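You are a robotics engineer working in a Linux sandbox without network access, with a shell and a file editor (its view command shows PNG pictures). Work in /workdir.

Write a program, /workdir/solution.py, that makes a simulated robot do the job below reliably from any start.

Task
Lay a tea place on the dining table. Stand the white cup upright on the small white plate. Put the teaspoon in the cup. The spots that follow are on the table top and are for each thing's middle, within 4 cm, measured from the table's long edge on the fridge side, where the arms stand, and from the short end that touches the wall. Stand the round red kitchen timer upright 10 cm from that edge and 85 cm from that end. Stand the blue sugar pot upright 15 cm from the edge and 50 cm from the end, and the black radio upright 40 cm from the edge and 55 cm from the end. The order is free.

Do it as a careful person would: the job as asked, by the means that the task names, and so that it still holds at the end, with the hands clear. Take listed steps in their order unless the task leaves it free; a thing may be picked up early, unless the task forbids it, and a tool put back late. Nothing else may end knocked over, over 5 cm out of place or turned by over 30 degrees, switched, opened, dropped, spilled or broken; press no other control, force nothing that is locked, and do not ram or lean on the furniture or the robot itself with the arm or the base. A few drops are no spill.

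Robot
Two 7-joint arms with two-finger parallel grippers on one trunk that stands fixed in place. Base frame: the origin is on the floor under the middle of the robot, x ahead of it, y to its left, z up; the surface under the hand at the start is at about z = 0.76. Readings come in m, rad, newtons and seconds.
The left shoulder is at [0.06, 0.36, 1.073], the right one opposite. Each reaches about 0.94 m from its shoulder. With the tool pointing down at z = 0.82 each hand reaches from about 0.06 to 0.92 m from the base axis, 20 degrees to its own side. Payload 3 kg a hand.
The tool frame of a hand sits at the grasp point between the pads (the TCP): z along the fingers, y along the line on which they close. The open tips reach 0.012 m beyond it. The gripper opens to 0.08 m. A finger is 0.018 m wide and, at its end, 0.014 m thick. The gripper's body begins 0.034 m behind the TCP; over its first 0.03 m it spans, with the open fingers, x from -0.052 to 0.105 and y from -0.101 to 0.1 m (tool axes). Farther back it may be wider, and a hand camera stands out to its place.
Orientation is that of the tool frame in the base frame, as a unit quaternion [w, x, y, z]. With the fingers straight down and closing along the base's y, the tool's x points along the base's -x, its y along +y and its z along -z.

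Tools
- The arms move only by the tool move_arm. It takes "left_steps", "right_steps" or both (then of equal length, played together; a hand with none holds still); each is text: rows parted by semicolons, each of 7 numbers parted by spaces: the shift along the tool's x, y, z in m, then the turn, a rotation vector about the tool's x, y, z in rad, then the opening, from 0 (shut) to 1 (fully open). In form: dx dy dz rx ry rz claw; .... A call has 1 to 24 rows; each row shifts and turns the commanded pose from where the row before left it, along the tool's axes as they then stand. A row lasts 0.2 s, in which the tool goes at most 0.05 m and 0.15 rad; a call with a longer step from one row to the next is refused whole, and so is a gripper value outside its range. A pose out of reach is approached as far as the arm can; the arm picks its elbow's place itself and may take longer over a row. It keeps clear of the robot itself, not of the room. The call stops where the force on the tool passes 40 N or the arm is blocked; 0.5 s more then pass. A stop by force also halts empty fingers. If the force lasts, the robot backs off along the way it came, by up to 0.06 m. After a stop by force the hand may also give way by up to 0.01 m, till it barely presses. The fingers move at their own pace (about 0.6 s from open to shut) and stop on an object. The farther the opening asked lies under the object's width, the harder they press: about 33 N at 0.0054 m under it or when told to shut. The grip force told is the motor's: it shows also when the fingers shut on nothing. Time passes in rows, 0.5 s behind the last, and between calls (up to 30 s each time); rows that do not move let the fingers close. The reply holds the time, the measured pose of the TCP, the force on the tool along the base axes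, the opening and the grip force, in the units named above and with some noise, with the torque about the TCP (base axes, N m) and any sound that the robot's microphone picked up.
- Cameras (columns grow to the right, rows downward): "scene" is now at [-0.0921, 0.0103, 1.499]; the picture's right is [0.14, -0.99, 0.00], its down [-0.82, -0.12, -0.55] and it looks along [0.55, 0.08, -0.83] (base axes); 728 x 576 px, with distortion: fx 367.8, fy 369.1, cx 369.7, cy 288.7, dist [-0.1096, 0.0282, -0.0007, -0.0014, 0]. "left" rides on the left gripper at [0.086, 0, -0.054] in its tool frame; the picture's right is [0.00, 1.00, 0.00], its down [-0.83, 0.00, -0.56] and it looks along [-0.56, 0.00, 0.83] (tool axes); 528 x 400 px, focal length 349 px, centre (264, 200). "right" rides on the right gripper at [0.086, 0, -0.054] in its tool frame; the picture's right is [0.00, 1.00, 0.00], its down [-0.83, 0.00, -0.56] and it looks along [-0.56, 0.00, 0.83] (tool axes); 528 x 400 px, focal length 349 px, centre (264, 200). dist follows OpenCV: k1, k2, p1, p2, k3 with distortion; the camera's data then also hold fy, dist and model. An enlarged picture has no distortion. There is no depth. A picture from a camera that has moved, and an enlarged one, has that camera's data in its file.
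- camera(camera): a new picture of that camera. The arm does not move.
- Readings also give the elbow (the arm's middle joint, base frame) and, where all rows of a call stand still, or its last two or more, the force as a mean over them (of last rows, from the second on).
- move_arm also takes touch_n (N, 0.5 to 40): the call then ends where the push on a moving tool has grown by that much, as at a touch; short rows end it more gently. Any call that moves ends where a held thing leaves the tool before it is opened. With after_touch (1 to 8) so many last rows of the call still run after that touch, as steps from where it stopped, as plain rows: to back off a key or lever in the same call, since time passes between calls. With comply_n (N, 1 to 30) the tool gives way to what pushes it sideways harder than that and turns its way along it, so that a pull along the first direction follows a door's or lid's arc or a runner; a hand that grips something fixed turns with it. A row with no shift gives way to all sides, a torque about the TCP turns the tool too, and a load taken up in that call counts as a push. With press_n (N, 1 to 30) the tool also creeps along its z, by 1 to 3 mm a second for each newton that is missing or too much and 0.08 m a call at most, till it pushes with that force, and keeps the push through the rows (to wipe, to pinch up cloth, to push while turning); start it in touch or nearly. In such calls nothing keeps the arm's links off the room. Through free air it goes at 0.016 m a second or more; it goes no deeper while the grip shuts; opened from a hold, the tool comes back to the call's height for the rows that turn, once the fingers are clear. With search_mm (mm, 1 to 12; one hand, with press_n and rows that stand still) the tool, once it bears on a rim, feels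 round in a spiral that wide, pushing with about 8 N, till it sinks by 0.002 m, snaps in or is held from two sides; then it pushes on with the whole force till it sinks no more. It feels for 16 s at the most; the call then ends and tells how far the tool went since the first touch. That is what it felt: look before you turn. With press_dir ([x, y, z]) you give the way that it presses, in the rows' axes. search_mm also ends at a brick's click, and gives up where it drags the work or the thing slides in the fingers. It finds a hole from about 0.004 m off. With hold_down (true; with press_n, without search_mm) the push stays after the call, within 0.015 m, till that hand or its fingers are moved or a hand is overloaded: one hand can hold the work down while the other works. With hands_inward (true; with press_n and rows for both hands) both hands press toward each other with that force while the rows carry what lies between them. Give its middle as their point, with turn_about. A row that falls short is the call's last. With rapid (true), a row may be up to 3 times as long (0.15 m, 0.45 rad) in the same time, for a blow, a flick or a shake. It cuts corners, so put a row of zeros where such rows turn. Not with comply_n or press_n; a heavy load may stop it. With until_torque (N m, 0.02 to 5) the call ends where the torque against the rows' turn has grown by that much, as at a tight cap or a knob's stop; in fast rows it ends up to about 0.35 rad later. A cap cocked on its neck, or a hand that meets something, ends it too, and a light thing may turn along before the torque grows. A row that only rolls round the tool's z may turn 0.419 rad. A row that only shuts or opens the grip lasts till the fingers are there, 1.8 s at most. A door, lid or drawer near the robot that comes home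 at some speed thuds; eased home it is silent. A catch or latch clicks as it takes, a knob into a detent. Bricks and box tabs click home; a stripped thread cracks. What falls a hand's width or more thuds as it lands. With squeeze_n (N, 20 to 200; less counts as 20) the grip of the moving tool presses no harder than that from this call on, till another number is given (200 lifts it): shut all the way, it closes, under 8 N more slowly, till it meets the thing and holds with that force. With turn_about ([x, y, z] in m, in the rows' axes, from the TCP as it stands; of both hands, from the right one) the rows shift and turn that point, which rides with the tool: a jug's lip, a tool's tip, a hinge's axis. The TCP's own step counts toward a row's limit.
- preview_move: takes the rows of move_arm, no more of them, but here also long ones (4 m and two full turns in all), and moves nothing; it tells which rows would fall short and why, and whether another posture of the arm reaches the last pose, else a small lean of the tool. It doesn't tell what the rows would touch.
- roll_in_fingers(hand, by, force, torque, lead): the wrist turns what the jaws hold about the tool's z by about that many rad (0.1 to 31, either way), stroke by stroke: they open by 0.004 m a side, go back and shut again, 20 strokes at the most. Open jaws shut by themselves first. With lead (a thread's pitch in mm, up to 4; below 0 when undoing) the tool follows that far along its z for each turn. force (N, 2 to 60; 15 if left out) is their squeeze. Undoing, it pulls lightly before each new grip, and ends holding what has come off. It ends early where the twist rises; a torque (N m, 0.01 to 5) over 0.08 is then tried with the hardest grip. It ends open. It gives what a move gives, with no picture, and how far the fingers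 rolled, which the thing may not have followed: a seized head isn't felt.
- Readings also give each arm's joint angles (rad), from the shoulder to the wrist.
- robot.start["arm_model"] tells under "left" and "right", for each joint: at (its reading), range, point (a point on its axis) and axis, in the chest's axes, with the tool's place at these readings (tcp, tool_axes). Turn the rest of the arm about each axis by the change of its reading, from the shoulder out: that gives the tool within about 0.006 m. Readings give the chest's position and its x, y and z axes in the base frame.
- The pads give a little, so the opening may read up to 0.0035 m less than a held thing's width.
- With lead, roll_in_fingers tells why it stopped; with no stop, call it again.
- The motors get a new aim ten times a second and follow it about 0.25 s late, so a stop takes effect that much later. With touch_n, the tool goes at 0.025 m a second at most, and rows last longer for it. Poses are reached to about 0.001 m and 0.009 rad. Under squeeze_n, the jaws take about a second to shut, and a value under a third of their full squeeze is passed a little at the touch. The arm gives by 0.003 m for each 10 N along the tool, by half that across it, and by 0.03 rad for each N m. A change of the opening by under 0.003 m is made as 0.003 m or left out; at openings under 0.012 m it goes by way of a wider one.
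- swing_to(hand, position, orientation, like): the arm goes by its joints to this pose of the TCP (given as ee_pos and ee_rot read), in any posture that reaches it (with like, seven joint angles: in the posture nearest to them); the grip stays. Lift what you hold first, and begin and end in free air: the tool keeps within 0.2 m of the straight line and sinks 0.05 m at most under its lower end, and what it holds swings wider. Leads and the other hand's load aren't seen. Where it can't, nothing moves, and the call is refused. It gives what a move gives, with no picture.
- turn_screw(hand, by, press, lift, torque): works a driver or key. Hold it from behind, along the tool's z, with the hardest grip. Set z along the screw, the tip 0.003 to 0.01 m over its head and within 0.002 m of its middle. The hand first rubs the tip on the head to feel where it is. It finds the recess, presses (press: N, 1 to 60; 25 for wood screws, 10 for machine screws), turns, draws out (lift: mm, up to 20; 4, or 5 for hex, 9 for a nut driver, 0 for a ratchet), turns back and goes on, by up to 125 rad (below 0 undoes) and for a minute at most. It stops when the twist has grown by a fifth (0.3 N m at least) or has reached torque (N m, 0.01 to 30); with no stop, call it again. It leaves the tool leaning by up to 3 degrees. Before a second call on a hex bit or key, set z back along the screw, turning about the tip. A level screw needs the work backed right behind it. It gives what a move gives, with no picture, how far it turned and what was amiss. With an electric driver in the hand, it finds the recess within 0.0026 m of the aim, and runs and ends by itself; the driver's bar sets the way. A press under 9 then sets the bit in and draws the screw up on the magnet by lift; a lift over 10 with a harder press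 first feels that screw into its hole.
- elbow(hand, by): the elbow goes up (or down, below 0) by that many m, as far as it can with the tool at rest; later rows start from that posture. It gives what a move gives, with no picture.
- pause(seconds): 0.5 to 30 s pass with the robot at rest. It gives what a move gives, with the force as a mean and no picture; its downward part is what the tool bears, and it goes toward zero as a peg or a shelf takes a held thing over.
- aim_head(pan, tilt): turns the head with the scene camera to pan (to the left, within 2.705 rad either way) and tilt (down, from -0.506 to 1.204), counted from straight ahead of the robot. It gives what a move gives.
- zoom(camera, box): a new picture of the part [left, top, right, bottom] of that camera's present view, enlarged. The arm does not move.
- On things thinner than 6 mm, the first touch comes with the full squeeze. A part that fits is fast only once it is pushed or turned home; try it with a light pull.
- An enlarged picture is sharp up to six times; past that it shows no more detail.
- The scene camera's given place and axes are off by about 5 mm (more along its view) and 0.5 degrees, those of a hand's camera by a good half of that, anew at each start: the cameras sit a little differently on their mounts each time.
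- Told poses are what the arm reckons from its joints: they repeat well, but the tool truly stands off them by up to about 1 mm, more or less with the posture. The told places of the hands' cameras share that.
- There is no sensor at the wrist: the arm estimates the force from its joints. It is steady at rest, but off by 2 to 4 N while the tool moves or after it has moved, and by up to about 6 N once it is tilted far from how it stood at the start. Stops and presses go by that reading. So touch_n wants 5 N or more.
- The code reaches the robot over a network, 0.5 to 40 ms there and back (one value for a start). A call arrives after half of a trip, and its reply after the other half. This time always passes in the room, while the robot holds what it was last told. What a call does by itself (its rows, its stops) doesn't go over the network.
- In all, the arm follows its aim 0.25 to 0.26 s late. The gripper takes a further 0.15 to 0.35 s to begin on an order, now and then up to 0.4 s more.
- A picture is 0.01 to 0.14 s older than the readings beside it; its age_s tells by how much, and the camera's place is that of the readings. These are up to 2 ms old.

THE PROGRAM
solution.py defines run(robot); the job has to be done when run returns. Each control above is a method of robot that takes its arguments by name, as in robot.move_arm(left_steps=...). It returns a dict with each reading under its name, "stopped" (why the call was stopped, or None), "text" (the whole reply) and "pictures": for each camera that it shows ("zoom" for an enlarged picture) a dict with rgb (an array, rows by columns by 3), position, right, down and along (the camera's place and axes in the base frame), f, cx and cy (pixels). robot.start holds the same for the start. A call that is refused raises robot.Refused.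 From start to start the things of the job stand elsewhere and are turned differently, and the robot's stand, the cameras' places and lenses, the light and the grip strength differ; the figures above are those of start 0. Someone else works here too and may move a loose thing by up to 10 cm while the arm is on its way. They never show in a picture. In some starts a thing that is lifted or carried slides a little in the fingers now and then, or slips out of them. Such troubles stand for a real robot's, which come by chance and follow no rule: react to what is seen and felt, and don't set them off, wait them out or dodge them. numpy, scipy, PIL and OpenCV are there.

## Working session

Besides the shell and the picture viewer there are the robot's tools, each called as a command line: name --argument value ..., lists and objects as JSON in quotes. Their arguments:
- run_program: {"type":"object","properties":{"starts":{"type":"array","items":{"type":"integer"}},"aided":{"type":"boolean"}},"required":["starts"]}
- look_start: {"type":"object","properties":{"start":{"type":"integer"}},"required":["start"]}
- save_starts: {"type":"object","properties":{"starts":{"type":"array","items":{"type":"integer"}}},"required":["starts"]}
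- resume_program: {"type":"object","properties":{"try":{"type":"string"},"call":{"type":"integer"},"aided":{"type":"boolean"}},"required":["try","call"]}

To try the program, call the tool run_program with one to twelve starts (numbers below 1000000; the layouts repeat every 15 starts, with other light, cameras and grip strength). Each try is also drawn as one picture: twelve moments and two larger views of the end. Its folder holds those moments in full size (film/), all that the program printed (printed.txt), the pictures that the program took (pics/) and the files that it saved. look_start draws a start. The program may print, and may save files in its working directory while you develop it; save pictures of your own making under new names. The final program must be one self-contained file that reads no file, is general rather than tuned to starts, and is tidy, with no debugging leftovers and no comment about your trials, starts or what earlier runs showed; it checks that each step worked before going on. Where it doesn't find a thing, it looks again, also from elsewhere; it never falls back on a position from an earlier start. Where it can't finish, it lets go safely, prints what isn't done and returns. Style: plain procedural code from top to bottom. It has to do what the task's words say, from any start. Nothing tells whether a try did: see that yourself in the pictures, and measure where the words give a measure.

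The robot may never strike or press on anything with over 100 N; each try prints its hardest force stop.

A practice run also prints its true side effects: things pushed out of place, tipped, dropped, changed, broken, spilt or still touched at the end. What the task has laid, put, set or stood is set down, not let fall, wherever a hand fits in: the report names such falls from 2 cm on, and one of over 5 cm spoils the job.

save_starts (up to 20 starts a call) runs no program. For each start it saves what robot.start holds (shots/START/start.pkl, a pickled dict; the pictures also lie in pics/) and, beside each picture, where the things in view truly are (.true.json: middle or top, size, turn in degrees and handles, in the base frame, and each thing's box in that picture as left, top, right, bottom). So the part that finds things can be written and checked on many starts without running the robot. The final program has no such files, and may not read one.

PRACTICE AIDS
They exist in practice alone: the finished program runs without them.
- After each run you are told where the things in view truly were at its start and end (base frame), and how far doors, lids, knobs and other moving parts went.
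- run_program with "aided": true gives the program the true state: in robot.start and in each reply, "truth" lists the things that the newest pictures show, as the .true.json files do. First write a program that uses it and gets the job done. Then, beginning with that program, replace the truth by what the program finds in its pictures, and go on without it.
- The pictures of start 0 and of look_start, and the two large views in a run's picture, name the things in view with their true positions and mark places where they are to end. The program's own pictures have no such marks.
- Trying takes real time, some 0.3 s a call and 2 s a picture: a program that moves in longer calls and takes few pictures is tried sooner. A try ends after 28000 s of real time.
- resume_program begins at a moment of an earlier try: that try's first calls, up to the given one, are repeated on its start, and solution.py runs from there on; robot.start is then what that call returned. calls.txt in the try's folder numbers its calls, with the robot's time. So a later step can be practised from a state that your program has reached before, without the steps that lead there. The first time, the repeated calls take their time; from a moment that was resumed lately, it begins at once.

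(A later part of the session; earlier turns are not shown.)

```bash
cd /workdir && wc -l src/*.py && cat src/a_head.py src/b_plan.py
```

```text
  239 src/a_head.py
  283 src/b_plan.py
   87 src/c_move.py
  114 src/d_view.py
   11 src/dev_cupdrop.py
   27 src/dev_exp.py
   40 src/dev_exp_spoon.py
   20 src/dev_log.py
  101 src/dev_truth.py
   78 src/dev_wrap.py
  129 src/e_model.py
  176 src/f_find.py
   93 src/g_look.py
  185 src/h_job.py
 1583 total
"""Lay a tea place: cup on the plate, spoon in the cup, timer, pot and radio on their spots.

Lengths are in metres, angles in radians, places in the robot's base frame.
A thing's place is (x, y, z of its foot, yaw). A tool pose is (x, y, z, yaw, roll, pitch):
with all angles zero the fingers point down and the hand camera is on the robot's side.
"""
import itertools

import cv2
import numpy as np
from scipy.optimize import least_squares
from scipy.spatial import ConvexHull
from scipy.spatial.transform import Rotation

TABLE_Z = 0.76
TABLE_SIZE = (0.75, 1.8)
UP = np.array([0.0, 0.0, 1.0])
SIDE = {"left": 1, "right": -1}
CAMERAS = ("scene", "left", "right")
PARK = {"left": (0.42, 0.38, 1.26, 0, 0, 0), "right": (0.40, -0.50, 1.26, 0, 0, 0)}
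PARK_JOINTS = {"left": [-0.05, -0.6, 0, 2.16, 0, 1.58, -0.05], "right": [-0.39, -0.6, 0, 2.14, 0, 1.58, -0.39]}
CLEAR_Z = 1.16

# Poses of the left hand (the right one mirrors them) from which its camera looks down on the table.
SCANS = [(0.50, 0.28, 1.16, 0, 0, 0.5), (0.62, 0.20, 1.13, -1.4, 0, 0.15), (0.64, 0.22, 1.13, 1.2, 0, 0.25)]
WIDER_SCANS = [(0.52, 0.05, 1.10, -0.5, 0, 0.4), (0.72, 0.12, 1.08, -1.6, 0, 0.3), (0.74, 0.34, 1.12, 0, 0, 0),
               (0.58, 0.42, 1.16, 1.4, 0, 0.3)]

# The things from large to small, the jobs in order of preference, and the spots as (from the long edge, from the wall end).
THINGS = ("file", "radio", "plate", "pot", "cup", "timer", "spoon")
JOBS = ("timer", "pot", "radio", "cup", "spoon")
SPOTS = {"timer": (0.10, 0.85), "pot": (0.15, 0.50), "radio": (0.40, 0.55)}

# Each thing as upright rounded blocks: (shift along x, half length, half width, rounding, height).
BLOCKS = {
    "cup": [(0, 0, 0, 0.032, 0.070), (0.048, 0.016, 0, 0.007, 0.066)],
    "plate": [(0, 0, 0, 0.075, 0.024)],
    "spoon": [(-0.020, 0.045, 0, 0.006, 0.005), (0.048, 0.008, 0, 0.0145, 0.007)],
    "timer": [(0, 0, 0, 0.031, 0.062)],
    "pot": [(0, 0, 0, 0.068, 0.085)],
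    "radio": [(0, 0.115, 0.028, 0.015, 0.160), (0, 0.093, 0, 0.006, 0.192), (0, 0.105, 0.050, 0.010, 0.070)],
    "file": [(0, 0.110, 0.040, 0, 0.310)],
    "stirrer": [(0.028, 0.028, 0, 0.028, 0.130)],
    "wall": [(0, 1.5, 0.05, 0, 1.5)],
}
RADIUS = {"cup": 0.06, "plate": 0.075, "spoon": 0.07, "timer": 0.031, "pot": 0.068, "radio": 0.13}
FINE_STEPS = (0.0025, 0.0012, 0.0006)
GOOD_FIT = {"file": 0.34, "radio": 0.24, "pot": 0.24, "plate": 0.22, "cup": 0.27, "timer": 0.28, "spoon": 0.33,
            "handle": 0.15, "stirrer": 0.2}
FAIR = 0.7
TURN_ARM = {"spoon": 0.06, "radio": 0.11, "file": 0.11, "long edge": 0.6}
PLATE_FLOOR = 0.005
CUP_FLOOR = 0.007
SPOON_TIP = np.array([0.0705, 0, 0.004])
SPOON_LEAN = 0.40
HOVER = 0.09
LIFT = 0.025
NO_PLAN = {"cost": 10.0}
MOST_MOVES = 24

# Finger gap on the way to a thing, and the range that the gap reads once it is held.
EMPTY_GAP = 0.0008
OPEN_GAP = {"cup": 0.08, "timer": 0.08, "pot": 0.04, "radio": 0.04, "spoon": 0.03}
SQUEEZE = {"cup": 20, "timer": 20, "pot": 30, "radio": 20, "spoon": 30}
NEAR = {"cup": 0.045, "timer": 0.05, "pot": 0.042, "radio": 0.035, "spoon": 0.025}
HELD_GAP = {"cup": (0.056, 0.068), "timer": (0.054, 0.066), "pot": (0.0008, 0.012),
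            "radio": (0.005, 0.018), "spoon": (0.002, 0.015)}


# ---------------------------------------------------------------- geometry

def wrap(angle):
    return (angle + np.pi) % (2 * np.pi) - np.pi


def unit(vectors):
    return vectors / np.maximum(np.linalg.norm(vectors, axis=-1, keepdims=True), 1e-9)


def apart(first, second):
    return np.linalg.norm(np.subtract(first[:2], second[:2]))


def heading(angle):
    return np.stack([np.cos(angle), np.sin(angle), 0 * angle], -1)


def turned(points, angle):
    """Points turned about the vertical."""
    points = np.asarray(points, float)
    return (points[..., :1] * heading(angle) + points[..., 1:2] * heading(angle + np.pi / 2)
            + points[..., 2:3] * UP)


def tool_axes(poses):
    """The tool's x, y and z as the columns of a matrix."""
    yaw, roll, pitch = (np.asarray(poses, float)[..., k, None] for k in (3, 4, 5))
    ahead, left = heading(yaw[..., 0]), heading(yaw[..., 0] + np.pi / 2)
    jaws, up = np.cos(roll) * left + np.sin(roll) * UP, np.cos(roll) * UP - np.sin(roll) * left
    return np.stack([np.sin(pitch) * up - np.cos(pitch) * ahead, jaws, -np.sin(pitch) * ahead - np.cos(pitch) * up], -1)


def shifted(poses, shift):
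    poses = np.array(poses, float)
    poses[..., :3] += shift
    return poses


def backed_off(poses, distance):
    """Tool poses drawn back along the fingers."""
    return shifted(poses, -distance * tool_axes(poses)[..., 2])


def with_tool(poses, points):
    """Points given in the tool frame, for each of the poses."""
    return poses[..., None, :3] + points @ np.swapaxes(tool_axes(poses), -1, -2)


def same_pose(first, second):
    return np.linalg.norm(first[:3] - second[:3]) < 0.008 and np.abs(first[3:] - second[3:]).max() < 0.08


def between(start, end, step, turn):
    """Poses from start (left out) to end, at most step and turn apart."""
    change = end - start
    count = max(np.linalg.norm(change[:3]) / step, np.abs(change[3:]).sum() / turn, 1)
    return np.linspace(start, end, int(np.ceil(count)) + 1)[1:]


def outside(a, b):
    """Signed distance from the corner a <= 0, b <= 0."""
    return np.sqrt(np.maximum(a, 0) ** 2 + np.maximum(b, 0) ** 2) + np.minimum(np.maximum(a, b), 0)


def distance_to(things, points):
    """Distance of each point from the nearest of the things."""
    xs, ys, zs = np.moveaxis(points, -1, 0).astype(np.float32, order="C")
    nearest = np.ones_like(xs)
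    for name, place in things.items():
        x, y, z, cos, sin = np.float32([*place[:3], np.cos(place[3]), np.sin(place[3])])
        along, across = (xs - x) * cos + (ys - y) * sin, np.abs((ys - y) * cos - (xs - x) * sin)
        for shift, length, width, rounding, height in BLOCKS[name]:
            side = outside(np.abs(along - shift) - length, across - width) - rounding
            nearest = np.minimum(nearest, outside(side, zs - z - height))
    return nearest


def footprint(name):
    """Points that cover a thing's underside, in its own frame."""
    points = []
    for shift, length, width, rounding, _ in BLOCKS[name]:
        xs = np.linspace(-length, length, int(length / 0.012) + 1 + (length > 0))
        core = [(shift + x, y, 0) for x in xs for y in {-width, width}]
        points += core
        for x, y, _ in core:
            count = 20 if not length else 8 if abs(x - shift) == length else 2
            points += list((x, y, 0) + rounding * heading(np.pi / 2 + np.arange(count) * 2 * np.pi / count))
    return np.array(points, float)


def without(things, *names):
    return {name: place for name, place in things.items() if name not in names}


def on_table(table, from_edge, from_end):
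    """The point of the table top at these distances from its near edge and its wall end."""
    return table[:3] + turned(np.stack([from_edge, -np.asarray(from_end), 0 * np.asarray(from_end)], -1), table[3])


def table_measures(table, points):
    """The distances of points from the table's near edge and its wall end."""
    return turned(points[..., :3] - table[:3], -table[3])[..., :2] * (1, -1)


# ---------------------------------------------------------------- the robot's own shape

def hand_balls(gap):
    """The hand as balls (x, y, z, radius) in the tool frame; the first four are the fingers."""
    balls = [(0, side * (gap / 2 + out), z, radius) for side in (-1, 1)
             for out, z, radius in ((0.007, 0.002, 0.011), (0.013, -0.020, 0.014))]
    for y in np.linspace(-0.094, 0.094, 11):
        balls += [(x, y, -0.040, 0.007) for x in (-0.016, 0.016)] + [(0, 0.8 * y, -0.080, 0.030)]
    balls += [(-0.044, y, z, 0.010) for y in (-0.015, 0.015) for z in (-0.046, -0.075)]
    balls += [(0.090, 0, -0.062, 0.022), (0.055, 0, -0.085, 0.012), (0, 0, -0.125, 0.050),
              (0.050, 0.030, -0.140, 0.035), (0.050, -0.030, -0.140, 0.035), (0, 0, -0.200, 0.058)]
    return np.array(balls)


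def shoulder_of(hand):
    return np.array([0.06, 0.36 * SIDE[hand], 1.073])


def arm_shape(hand, poses):
    """For tool poses, with the elbow up: balls along the arm, and how awkward each pose is."""
    axes = tool_axes(poses)
    fingers = axes[..., 2]
    shoulder = shoulder_of(hand)
    flange = poses[..., :3] - 0.207 * fingers
    azimuth = np.arctan2(flange[..., 1] - shoulder[1], flange[..., 0] - shoulder[0])
    sideways = heading(azimuth + np.pi / 2)
    outward = unit(np.cross(fingers, sideways))
    wrist = flange - 0.088 * outward
    span = np.linalg.norm(wrist - shoulder, axis=-1, keepdims=True)
    line = (wrist - shoulder) / span
    part = np.clip((span ** 2 + 0.327 ** 2 - 0.393 ** 2) / (2 * span), -0.327, 0.327)
    elbow = shoulder + part * line + np.sqrt(0.327 ** 2 - part ** 2) * unit(np.cross(line, sideways))
    centres = [wrist + share * (elbow - wrist) for share in (0, 0.15, 0.3, 0.5, 0.75, 1)]
    centres += [wrist + share * (elbow - wrist) - 0.075 * SIDE[hand] * sideways for share in (0, 0.2)]

    bend = np.arcsin(np.clip((unit(wrist - elbow) * outward).sum(-1), -1, 1)) - 0.2
    lean = np.abs((fingers * sideways).sum(-1)) / (np.abs(bend) + 0.25)
    twist = SIDE[hand] * (poses[..., 3] - azimuth)
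    span = span[..., 0]
    possible = (span > 0.235) & (span < 0.708) & (bend > -0.42) & (twist > -3.5) & (twist < 1.93)
    strain = (lean + 2 * np.maximum(-bend, 0) + 12 * np.maximum(span - 0.67, 0)
              + 0.08 * np.abs(twist) + 1.5 * np.maximum(np.abs(twist + 0.79) - 2.3, 0))
    return np.stack(centres, -2), np.where(possible, strain, np.inf)


def in_twist_range(hand, poses):
    """The same poses with the whole turns of yaw that the last joint can make."""
    poses = np.array(poses, float)
    middle = np.arctan2(poses[..., 1] - 0.36 * SIDE[hand], poses[..., 0] - 0.06) - 0.79 * SIDE[hand]
    poses[..., 3] = middle + wrap(poses[..., 3] - middle)
    return poses


def clearance(hand, poses, gap, things, load=None):
    """For each tool pose: the least room around hand, arm and load, and the arm's strain."""
    balls = hand_balls(gap)
    centres = with_tool(poses, balls[:, :3])
    arm, strain = arm_shape(hand, poses)
    room = np.minimum((distance_to(things, centres) - balls[:, 3]).min(-1),
                      (distance_to(things, arm) - 0.065).min(-1))
    room = np.minimum(room, 2 * (centres[..., 4:, 2] - balls[4:, 3] - TABLE_Z).min(-1))
    if load is not None:
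        room = np.minimum(room, distance_to(things, with_tool(poses, load)).min(-1))
    return room, strain


# ---------------------------------------------------------------- planning

def grips(name):
    """Ways to hold a thing: tool poses in its own frame, and the cost of each."""
    options = []
    circle = np.arange(24) * np.pi / 12
    if name == "cup":
        options = [((0, 0, 0.048 + 0.03 * abs(pitch), yaw, 0, pitch), 1.5 * abs(pitch) + abs(np.sin(yaw)) * 0.3)
                   for yaw in circle if abs(np.cos(yaw)) > 0.6 for pitch in (0, -0.3, 0.3)]
    elif name == "timer":
        options = [((0, 0, 0.032 + 0.028 * abs(pitch), yaw, 0, pitch), 3 * abs(pitch))
                   for yaw in circle for pitch in (0, -0.25, 0.25, -0.5)]
    elif name == "pot":
        options = [((*(0.065 * heading(yaw + side * np.pi / 2))[:2], 0.064 + 0.03 * abs(pitch), yaw, 0, pitch),
                    2 * abs(pitch)) for yaw in circle for side in (-1, 1) for pitch in (0, -0.25, 0.25)]
    elif name == "radio":
        options = [((0, 0, 0.186 + 0.004 * abs(roll), yaw, roll, pitch), 1.2 * abs(roll) + 2 * abs(pitch))
                   for yaw in (0, np.pi) for roll in np.arange(-3, 4) * 0.15 for pitch in np.arange(-3, 4) * 0.15]
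    elif name == "spoon":
        for yaw, pitch in [(np.pi, 0.6), (np.pi, 0.5), (np.pi, 0.35), (np.pi, 0.2), (0, -0.2), (0, 0)]:
            height = 0.012 * np.cos(pitch) + 0.009 * abs(np.sin(pitch))
            options += [((x, 0, height, yaw, 0, pitch), 0.6 - abs(pitch) + 10 * abs(x + 0.04))
                        for x in (-0.03, -0.04, -0.055)]
    poses, costs = np.array([pose for pose, _ in options]), np.array([cost for _, cost in options])
    balls = hand_balls(OPEN_GAP[name])[4:]
    room = (distance_to({name: (0, 0, 0, 0)}, with_tool(poses, balls[:, :3])) - balls[:, 3]).min(-1)
    return poses[room > 0.002], costs[room > 0.002]


def holding(place, grip):
    """The tool pose that holds a thing at this place with this grip."""
    pose = np.broadcast_to(grip, np.broadcast_shapes(place.shape[:-1], grip.shape[:-1]) + (6,)).copy()
    pose[..., :3] = place[..., :3] + turned(grip[..., :3], place[..., 3])
    pose[..., 3] += place[..., 3]
    return pose


def in_hand(grip, points):
    """Points of a thing's own frame in the frame of the tool that holds it."""
    return (points - grip[:3]) @ tool_axes(grip)


def held_place(pose, grip):
    """The place of a thing that the tool holds with this grip; the fifth value is how far it tips."""
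    foot = with_tool(pose, in_hand(grip, np.zeros((1, 3))))[0]
    return np.r_[foot, pose[3] - grip[3], np.cos(grip[3]) * (pose[5] - grip[5])]


def tipped_into_cup(place, grip, lean):
    """The tool pose that stands the spoon's tip on the cup's floor, the handle leaning along the place's yaw."""
    pose = np.zeros(grip.shape)
    pose[..., 3] = place[..., 3] + grip[..., 3] + np.pi
    pose[..., 5] = grip[..., 5] + np.cos(grip[..., 3]) * (np.pi / 2 - lean)
    to_tip = np.einsum("...ij,...kj,...k->...i", tool_axes(pose), tool_axes(grip), SPOON_TIP - grip[..., :3])
    return shifted(pose, place[..., :3] + CUP_FLOOR * UP - 0.009 * heading(place[..., 3]) - to_tip)


def letting_go(name, place, grip, in_cup):
    return tipped_into_cup(place, grip, SPOON_LEAN) if in_cup else holding(place, grip)


def cost_of(plan):
    return plan["cost"]


def crowding(room):
    return np.where(room > 0.006, 1500 * np.maximum(0.04 - room, 0) ** 2, np.inf)


def endings(hand, things, name, targets, picks, grips_, costs):
    """The best ways to finish these grips at one of the targets (None: in the cup), as plans."""
    in_cup = targets is None
    others = without(things, name)
    options = np.array([(*target[:3], things[name][3] + turn, target[3]) for turn in np.arange(24) * np.pi / 12
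                        for target in targets or [(*things["cup"][:3], 0)]])
    places, place_costs = options[:, :4], options[:, 4]
    around = without(others, "plate") if not in_cup and places[0, 2] > TABLE_Z else others
    if not in_cup:
        underside = places[:, None, :3] + turned(footprint(name), places[:, None, 3])
        place_costs = place_costs + crowding(distance_to(around, underside).min(-1))
    which, where = np.nonzero(np.isfinite(costs[:, None] + place_costs))
    if not len(which):
        return []
    puts = in_twist_range(hand, letting_go(name, places[where], grips_[which], in_cup))
    totals = (costs[which] + place_costs[where] + 0.15 * np.abs(puts[:, 3] - picks[which, 3])
              + np.maximum(arm_shape(hand, puts)[1], arm_shape(hand, shifted(puts, 0.06 * UP))[1]))
    order = np.argsort(totals)[:np.isfinite(totals).sum()]
    found = []
    for batch in np.split(order, np.arange(200, len(order), 200)):
        if not len(batch) or len(found) >= 8 and totals[batch[0]] > found[0]["cost"]:
            break
        room = np.minimum(*(clearance(hand, backed_off(puts[batch], back), OPEN_GAP[name], around)[0]
                            for back in (0, 0.05)))
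        found += [{"name": name, "hand": hand, "in cup": in_cup, "cost": cost, "grip": grips_[which[k]],
                   "pick": picks[which[k]], "put": puts[k], "place": places[where[k]]}
                  for k, cost in zip(batch, totals[batch] + crowding(room)) if np.isfinite(cost)]
        found = sorted(found, key=cost_of)[:8]
    return found


def plans(things, name, targets):
    """Ways to bring a thing to one of the targets, the best first."""
    all_grips, grip_costs = grips(name)
    found = []
    for hand in SIDE:
        picks = in_twist_range(hand, holding(things[name], all_grips))
        rooms, strains = zip(*(clearance(hand, backed_off(picks, back), OPEN_GAP[name], without(things, name))
                               for back in (0, HOVER)))
        costs = grip_costs + crowding(np.minimum(*rooms)) + np.maximum(*strains)
        found += endings(hand, things, name, targets, picks, all_grips, costs)
    return sorted(found, key=cost_of)


def clear_ways(world, hand, ways, gap, things, load):
    """Those of the ways (first, middle and last pose) that keep their distance; coarse samples are tried first."""
    ends = ways[:, ::2]
    end_room = np.minimum(clearance(hand, ends, gap, things, load)[0], 0.018)
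    alive = np.nonzero((end_room > 0.002).all(-1))[0]
    for count in (1, 2, 4, 8, 16):
        shares = ((np.arange(count) + 0.5) / count * 2 - 1)[:, None]
        first, via, last = (ways[alive, None, k] for k in range(3))
        poses = via + np.abs(shares) * (np.where(shares < 0, first, last) - via)
        room, strain = clearance(hand, poses, gap, things, load)
        gone = np.linalg.norm(poses[:, :, None, :3] - ends[alive, None, :, :3], axis=-1)
        good = np.isfinite(strain) & (room >= np.minimum((end_room[alive, None] + 0.15 * gone).min(-1), 0.02) - 0.002)
        if load is not None:
            points = with_tool(poses, load)
            inward = table_measures(world["table"], points.mean(-2))[..., 0]
            least = table_measures(world["table"], with_tool(ends[0], load).mean(-2))[..., 0].min()
            good &= (points[..., 2].min(-1) > TABLE_Z + 0.012) & (inward > min(0.07, least - 0.005))
        alive = alive[good.all(-1)]
        if not len(alive):
            break
    return ways[alive]


def route(world, hand, start, end, gap, things, load=None, least_rise=0.0, most_rise=0.35):
    """Waypoints from start to end: up, across (round what is in the way) and down, as low as is clear."""
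    asides = np.array([(dx, dy, 0) for dx, dy in itertools.product(np.arange(-4, 5) * 0.06, repeat=2)])
    for rise in [rise for rise in (0, 0.02, 0.045, 0.075, 0.11, 0.15, 0.2, 0.27, 0.35) if rise <= most_rise]:
        first, last = shifted(start, least_rise * UP), shifted(end, least_rise * UP)
        floor = min(first[2], last[2]) + rise
        first[2], last[2] = max(first[2], floor), max(last[2], floor)
        vias = shifted(np.tile((first + last) / 2, (len(asides), 1)), asides)
        lengths = np.linalg.norm((vias - first)[:, :3], axis=1) + np.linalg.norm((vias - last)[:, :3], axis=1)
        order = np.argsort(lengths + 0.2 * np.linalg.norm(asides, axis=1))
        order = order[lengths[order] < lengths.min() + 0.3]
        for batch in np.split(order, (1, 12)):
            ways = np.stack(np.broadcast_arrays(first, vias[batch], last), 1)
            for way in clear_ways(world, hand, ways, gap, things, load):
                return [first, last, end] if batch[0] == order[0] else [*way, end]
    return None


def carry_way(world, things, plan, start, most_rise=0.35):
    """Waypoints that lift the held thing and bring it above where it is let go."""
    name, hand = plan["name"], plan["hand"]
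    others, load = without(things, name), in_hand(plan["grip"], footprint(name))
    if plan["in cup"]:
        over = shifted(plan["put"], 0.09 * UP)
        return route(world, hand, shifted(start, LIFT * UP), over, 0.01, others, load, 0, most_rise)
    way = route(world, hand, start, plan["put"], OPEN_GAP[name], others, load, LIFT, most_rise)
    return way and way[:-1]


def best_plan(world, things, name, targets):
    """The cheapest plan with clear ways to the thing and on to its place; a high carry counts against it."""
    best = NO_PLAN
    for plan in plans(things, name, targets):
        if plan["cost"] > best["cost"] - 0.1:
            break
        if any(plan["hand"] == hand and same_pose(plan["pick"], pick) for hand, pick in world["failed"]):
            continue
        plan["carry"] = carry_way(world, things, plan, plan["pick"], (best["cost"] - plan["cost"] - 0.1) / 15)
        plan["approach"] = plan["carry"] and route(world, plan["hand"], np.array(PARK[plan["hand"]], float),
                                                   backed_off(plan["pick"], HOVER), OPEN_GAP[name], things)
        if plan["approach"]:
            plan["cost"] += 15 * (plan["carry"][0][2] - plan["pick"][2] - LIFT)
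            best = plan
    return best


def goal_targets(world, things, name):
    """Where a thing is to end, as (x, y, z, cost); None for the spoon, which goes into the cup."""
    if name == "spoon":
        return None
    if name == "cup":
        return [(*things["plate"][:2], TABLE_Z + PLATE_FLOOR, 0)]
    spot = on_table(world["table"], *SPOTS[name])
    return [(*spot, 0)] + [(*(spot + 0.02 * heading(k * np.pi / 3)), 1.0) for k in range(6)]


def is_done(world, things, name):
    if name in world["unseen"]:
        return False
    if name == "spoon":
        return "stirrer" in things
    if name not in things or name == "cup" and "plate" not in things:
        return False
    return apart(things[name], goal_targets(world, things, name)[0]) < (0.015 if name == "cup" else 0.03)


def open_jobs(world, things):
    return tuple(name for name in JOBS if not is_done(world, things, name))


def free_targets(world, things, name):
    """Spots to set a thing down at for a while, as (x, y, z, cost): roomy, on its way and off the others' spots."""
    grid = np.meshgrid(np.arange(0.12, 0.56, 0.05), np.arange(0.25, 1.25, 0.05))
    spots = on_table(world["table"], grid[0].ravel(), grid[1].ravel())
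    here = things[name][:3]
    goal = on_table(world["table"], *SPOTS[name]) if name in SPOTS else things.get("plate", here)[:3]
    room = distance_to(without(things, name), spots) - min(RADIUS[name], 0.06)
    costs = 3 * (np.linalg.norm(spots - here, axis=1) + np.linalg.norm(spots - goal, axis=1) - np.linalg.norm(goal - here))
    for other in without(SPOTS, name):
        apart = np.linalg.norm(spots - on_table(world["table"], *SPOTS[other]), axis=1)
        costs += 1.5 * (apart < RADIUS[name] + RADIUS[other] + 0.03)
    chosen = []
    for index in np.argsort(costs + 8 * np.maximum(0.06 - room, 0)):
        if room[index] > 0.015 and all(np.linalg.norm(spots[index] - other[:3]) > 0.07 for other in chosen + [here]):
            chosen.append((*spots[index], costs[index]))
    return chosen[:24]


def after(things, plan):
    return {**without(things, plan["name"]), "stirrer" if plan["in cup"] else plan["name"]: plan["place"]}


def job_plan(world, things, name):
    """The best plan that does a job in one move."""
    needed = {"cup": ("cup", "plate")}.get(name, (name,))
    if any(thing not in things or thing in world["unseen"] for thing in needed):
        return NO_PLAN
    if name == "spoon" and not is_done(world, things, "cup"):
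        return NO_PLAN
    return best_plan(world, things, name, goal_targets(world, things, name))


def gain(order):
    return round(sum(NO_PLAN["cost"] - cost_of(plan) for plan in order), 1)


def best_order(world, things, known):
    """The plans for the open jobs in their cheapest order; jobs that no order allows are left out."""
    jobs = open_jobs(world, things)
    if jobs not in known:
        firsts = [plan for plan in (job_plan(world, things, name) for name in jobs) if plan is not NO_PLAN]
        known[jobs] = max([[plan] + best_order(world, after(things, plan), known) for plan in firsts] + [[]], key=gain)
    return known[jobs]


def helping_plans(world, things, name, limit):
    """Moves that make a job easier than the limit: of a thing in its way, or of the thing itself part way."""
    if name not in things or name in world["unseen"]:
        return []
    fixed = [name] + world["unseen"] + ["cup"] * (name == "spoon" or "stirrer" in things)
    movable = [other for other in JOBS if other in things and other not in fixed]
    groups = (group for size in (1, 2) for group in itertools.combinations(movable, size))
    blockers = next((group for group in groups if cost_of(job_plan(world, without(things, *group), name)) < limit - 1), ())
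    found = []
    for mover in blockers + (name,):
        rest = [other for other in blockers if mover not in (other, name)]
        for target in free_targets(world, things, mover):
            plan = best_plan(world, things, mover, [target])
            if 1 + cost_of(plan) < limit:
                total = 1 + cost_of(plan) + len(rest) + cost_of(job_plan(world, without(after(things, plan), *rest), name))
                found += [(total, plan)] * int(total < limit)
    return [plan for _, plan in sorted(found, key=lambda option: option[0])[:4]]


def next_plan(world, things):
    """The move to make now: the first of the best order, or one that helps a job which is hard in any order."""
    order = best_order(world, things, {})
    best, most = (order or [NO_PLAN])[0], gain(order)
    for name in open_jobs(world, things):
        cost = next((cost_of(plan) for plan in order if plan["name"] == name), NO_PLAN["cost"])
        if cost > 3 and (name != "spoon" or is_done(world, things, "cup")):
            for plan in helping_plans(world, things, name, cost):
                gained = gain(best_order(world, after(things, plan), {})) - cost_of(plan) - 1
                if gained > most or best is NO_PLAN:
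                    best, most = plan, gained
    return best
```

```bash
cd /workdir && cat src/c_move.py src/d_view.py
```

```text
# ---------------------------------------------------------------- moving

def tool_pose(world, hand):
    w, x, y, z = world["reading"][hand + "_ee_rot"]
    yaw, roll, pitch = Rotation.from_quat([x, y, z, w]).as_euler("ZXY")
    return in_twist_range(hand, [*world["reading"][hand + "_ee_pos"], yaw, roll, wrap(pitch - np.pi)])


def finger_gap(world, hand):
    return world["reading"][hand + "_finger_gap"]


def rows_text(poses, gap):
    """The rows that lead from each pose to the next."""
    axes = tool_axes(poses)
    shifts = np.einsum("nji,nj->ni", axes[:-1], np.diff(poses[:, :3], axis=0))
    turns = Rotation.from_matrix(np.swapaxes(axes[:-1], 1, 2) @ axes[1:]).as_rotvec()
    return ";".join(" ".join(f"{value:.5f}" for value in (*shift, *turn, gap / 0.08))
                    for shift, turn in zip(shifts, turns))


def move(world, hand, waypoints, step=0.04, **options):
    """Goes through the waypoints; False if the arm was stopped or ended somewhere else."""
    poses = [tool_pose(world, hand)]
    for waypoint in waypoints:
        if np.abs(waypoint - poses[-1]).max() > 2e-4:
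            poses += [poses[-1]] * (len(poses) > 1) + list(between(poses[-1], waypoint, step, 0.13))
    for first in range(1, len(poses), 22):
        here, batch = tool_pose(world, hand), poses[first:first + 22]
        rows = rows_text(np.array([here, *between(here, batch[0], 0.048, 0.145), *batch[1:]]), world["gap"][hand])
        try:
            world["reading"] = world["robot"].move_arm(**{hand + "_steps": rows}, **options)
        except world["robot"].Refused:
            return False
        miss = tool_pose(world, hand) - batch[-1]
        if world["reading"]["stopped"] or np.linalg.norm(miss[:3]) > 0.02 or np.abs(miss[3:]).sum() > 0.12:
            return False
    return True


def set_gap(world, hand, gap, **options):
    world["gap"][hand] = gap
    world["reading"] = world["robot"].move_arm(**{hand + "_steps": f"0 0 0 0 0 0 {gap / 0.08:.4f}"}, **options)


def arm_can_follow(world, hand, waypoints):
    poses = [tool_pose(world, hand)]
    for waypoint in waypoints:
        poses += list(between(poses[-1], waypoint, 1.0, 1.0))
    reply = world["robot"].preview_move(**{hand + "_steps": rows_text(np.array(poses[:25]), 0.08)})
    return "fall short" not in reply["text"]


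def raise_elbow(world, hand):
    """Brings the elbow back to the top, where the plans take it to be."""
    top = arm_shape(hand, tool_pose(world, hand))[0][5]
    if np.linalg.norm(world["reading"][hand + "_elbow"] - top) > 0.05:
        world["reading"] = world["robot"].elbow(hand=hand, by=0.15)


def travel(world, things, hand, end):
    """Takes an empty hand to a pose by a clear way."""
    way = route(world, hand, tool_pose(world, hand), end, max(finger_gap(world, hand), world["gap"][hand]), things)
    return way is not None and move(world, hand, way)


def park(world, things, hand):
    """Takes a hand up and out of the scene camera's view, with the arm in its usual posture."""
    here, rest = tool_pose(world, hand), np.array(PARK[hand], float)
    if same_pose(here, rest):
        return True
    if here[2] < CLEAR_Z - 0.01:
        shoulder = shoulder_of(hand)[:2]
        reach = np.clip(apart(here, shoulder), 0.45, 0.65)
        above = np.array([*(shoulder + reach * unit(here[:2] - shoulder)), CLEAR_Z, here[3], 0, 0])
        if not travel(world, things, hand, above):
            move(world, hand, [shifted(tool_pose(world, hand), 0.04 * UP), above], touch_n=12)
        if tool_pose(world, hand)[2] < CLEAR_Z - 0.03:
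            return False
    try:
        world["reading"] = world["robot"].swing_to(hand=hand, position=list(rest[:3]), orientation=[0, 0, 1, 0],
                                                   like=PARK_JOINTS[hand])
    except world["robot"].Refused:
        travel(world, things, hand, rest)
    return same_pose(tool_pose(world, hand), rest)


# ---------------------------------------------------------------- pictures

def corrected(view, error):
    """The view with its camera shifted and turned, along its own axes, by the error of its mount."""
    return {**view, "position": view["position"] + error[:3] @ view["axes"],
            "axes": Rotation.from_rotvec(error[3:]).as_matrix() @ view["axes"]}


def as_view(world, camera, picture):
    """A picture with its camera's data, and the robot's parts that may hide things in it."""
    parts = []
    for hand in SIDE:
        pose, balls = tool_pose(world, hand), hand_balls(finger_gap(world, hand))
        parts.append(np.c_[with_tool(pose, balls[:, :3]), balls[:, 3]][:4 if hand == camera else None])
        if hand != camera:
            wrist, elbow = arm_shape(hand, pose)[0][0], world["reading"][hand + "_elbow"]
            arm = np.vstack([np.linspace(wrist, elbow, 7), np.linspace(elbow, shoulder_of(hand), 6)])
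            parts.append(np.c_[arm, np.full(len(arm), 0.075)])
    view = {"camera": camera, "rgb": np.asarray(picture["rgb"]), "position": np.array(picture["position"]),
            "axes": np.array([picture["right"], picture["down"], picture["along"]]), "f": picture["f"],
            "centre": np.array([picture["cx"], picture["cy"]]), "robot": np.vstack(parts), "cues": {}}
    return corrected(view, world["mount errors"][camera])


def project(view, points):
    """Pixels of points in the base frame; those behind the camera land far outside the picture."""
    local = (points - view["position"]) @ view["axes"].T
    return view["f"] * local[..., :2] / np.maximum(local[..., 2:], 1e-3) + view["centre"]


def table_points(view, pixels):
    """Where the rays through these pixels meet the table's plane."""
    rays = np.c_[(pixels - view["centre"]) / view["f"], np.ones(len(pixels))] @ view["axes"]
    return view["position"] + rays * (TABLE_Z - view["position"][2]) / rays[:, 2:]


def hand_view(world, hand):
    return as_view(world, hand, world["robot"].camera(camera=hand)["pictures"][hand])


def scene_view(world, middle, half_sizes):
    """The part of the scene camera's view that holds a box, enlarged."""
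    size = np.array(world["scene"]["rgb"].shape[1::-1])
    pixels = project(world["scene"], middle + grid_of(1, 1, 1, 1) * half_sizes)
    half = size * np.clip((np.ptp(pixels, axis=0) / size).max(), 1 / 6, 1) / 2
    middle = np.clip((pixels.min(0) + pixels.max(0)) / 2, half, size - half)
    box = [int(value) for value in (*(middle - half), *(middle + half))]
    return as_view(world, "scene", world["robot"].zoom(camera="scene", box=box)["pictures"]["zoom"])


def overview(world):
    """Two enlarged pictures that cover the table within the arms' reach."""
    return [scene_view(world, (0.68, y, TABLE_Z + 0.07), (0.38, 0.33, 0.07)) for y in (0.3, -0.24)]


def close_views(world, hand, place):
    """Pictures of a place by a hand's camera and by the scene camera."""
    return [hand_view(world, hand), scene_view(world, place[:3] + 0.05 * UP, (0.15, 0.15, 0.08))]


def table_texture(view, grid):
    """The picture laid onto a grid in the table's plane, without its slow changes of brightness."""
    pixels = project(view, grid).astype(np.float32)
    grey = np.log(cv2.GaussianBlur(view["rgb"].astype(np.float32), (0, 0), 0.7).min(-1) + 20)
    flat = cv2.remap(grey, pixels, None, cv2.INTER_LINEAR)
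    seen = cv2.erode((flat > 2.99).astype(np.uint8), np.ones((37, 37), np.uint8), borderValue=0)
    return flat - cv2.GaussianBlur(flat, (0, 0), 4), seen


def shared_spots(first, second):
    """Grid positions (column, row) of the same marks in two table textures."""
    half, reach = 16, 20
    overlap = cv2.copyMakeBorder((first[1] & second[1])[40:-40, 40:-40], 40, 40, 40, 40, cv2.BORDER_CONSTANT)
    corners = cv2.goodFeaturesToTrack(first[0], 120, 0.01, 16, mask=overlap, blockSize=9)
    pairs = []
    for x, y in [] if corners is None else corners[:, 0].astype(int):
        patch, area = (texture[y - size:y + size + 1, x - size:x + size + 1]
                       for texture, size in ((first[0], half), (second[0], half + reach)))
        likeness = cv2.matchTemplate(area, patch, cv2.TM_CCOEFF_NORMED)
        _, best, _, (u, v) = cv2.minMaxLoc(likeness)
        if best > 0.65 and 0 < u < 2 * reach and 0 < v < 2 * reach:
            fine = [(a - c) / (2 * (a - 2 * best + c) - 1e-9)
                    for a, _, c in (likeness[v, u - 1:u + 2], likeness[v - 1:v + 2, u])]
            pairs.append([(x, y), (x + u - reach + fine[0], y + v - reach + fine[1])])
    return np.reshape(pairs, (-1, 2, 2))


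def mount_errors(views):
    """How each camera sits on its mount, from the table's pattern as the overlapping views show it."""
    step, corner = 0.00125, np.array([0.2, -0.65, TABLE_Z])
    textures = [table_texture(view, corner + step * np.dstack([*np.meshgrid(np.arange(750), np.arange(1150)),
                                                               np.zeros((1150, 750))])) for view in views]
    matches = []
    for i, j in itertools.combinations(range(len(views)), 2):
        if views[j]["camera"] != "scene":
            spots = corner + step * np.pad(shared_spots(textures[i], textures[j]), ((0, 0), (0, 0), (0, 1)))
            matches.append([(views[k], project(views[k], spots[:, side])) for side, k in enumerate((i, j))])
    spreads = np.array([[0.005, 0.005, 0.008, 0.009, 0.009, 0.009]] + [[0.003, 0.003, 0.004, 0.005, 0.005, 0.005]] * 2)

    def errors(values):
        return dict(zip(CAMERAS, values.reshape(3, 6) * spreads))

    def misfits(values, scale):
        gaps = np.vstack([np.subtract(*(table_points(corrected(view, errors(values)[view["camera"]]), pixels)
                                        for view, pixels in pair))[:, :2] for pair in matches]) / scale
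        sizes = np.linalg.norm(gaps, axis=1, keepdims=True) + 1e-9
        return np.r_[(gaps * np.sqrt(np.log1p(sizes ** 2)) / sizes).ravel(), values]

    values = np.zeros(18)
    for scale in (0.006, 0.002, 0.0007):
        values = least_squares(misfits, values, args=(scale,), max_nfev=25).x
    return errors(values)
```

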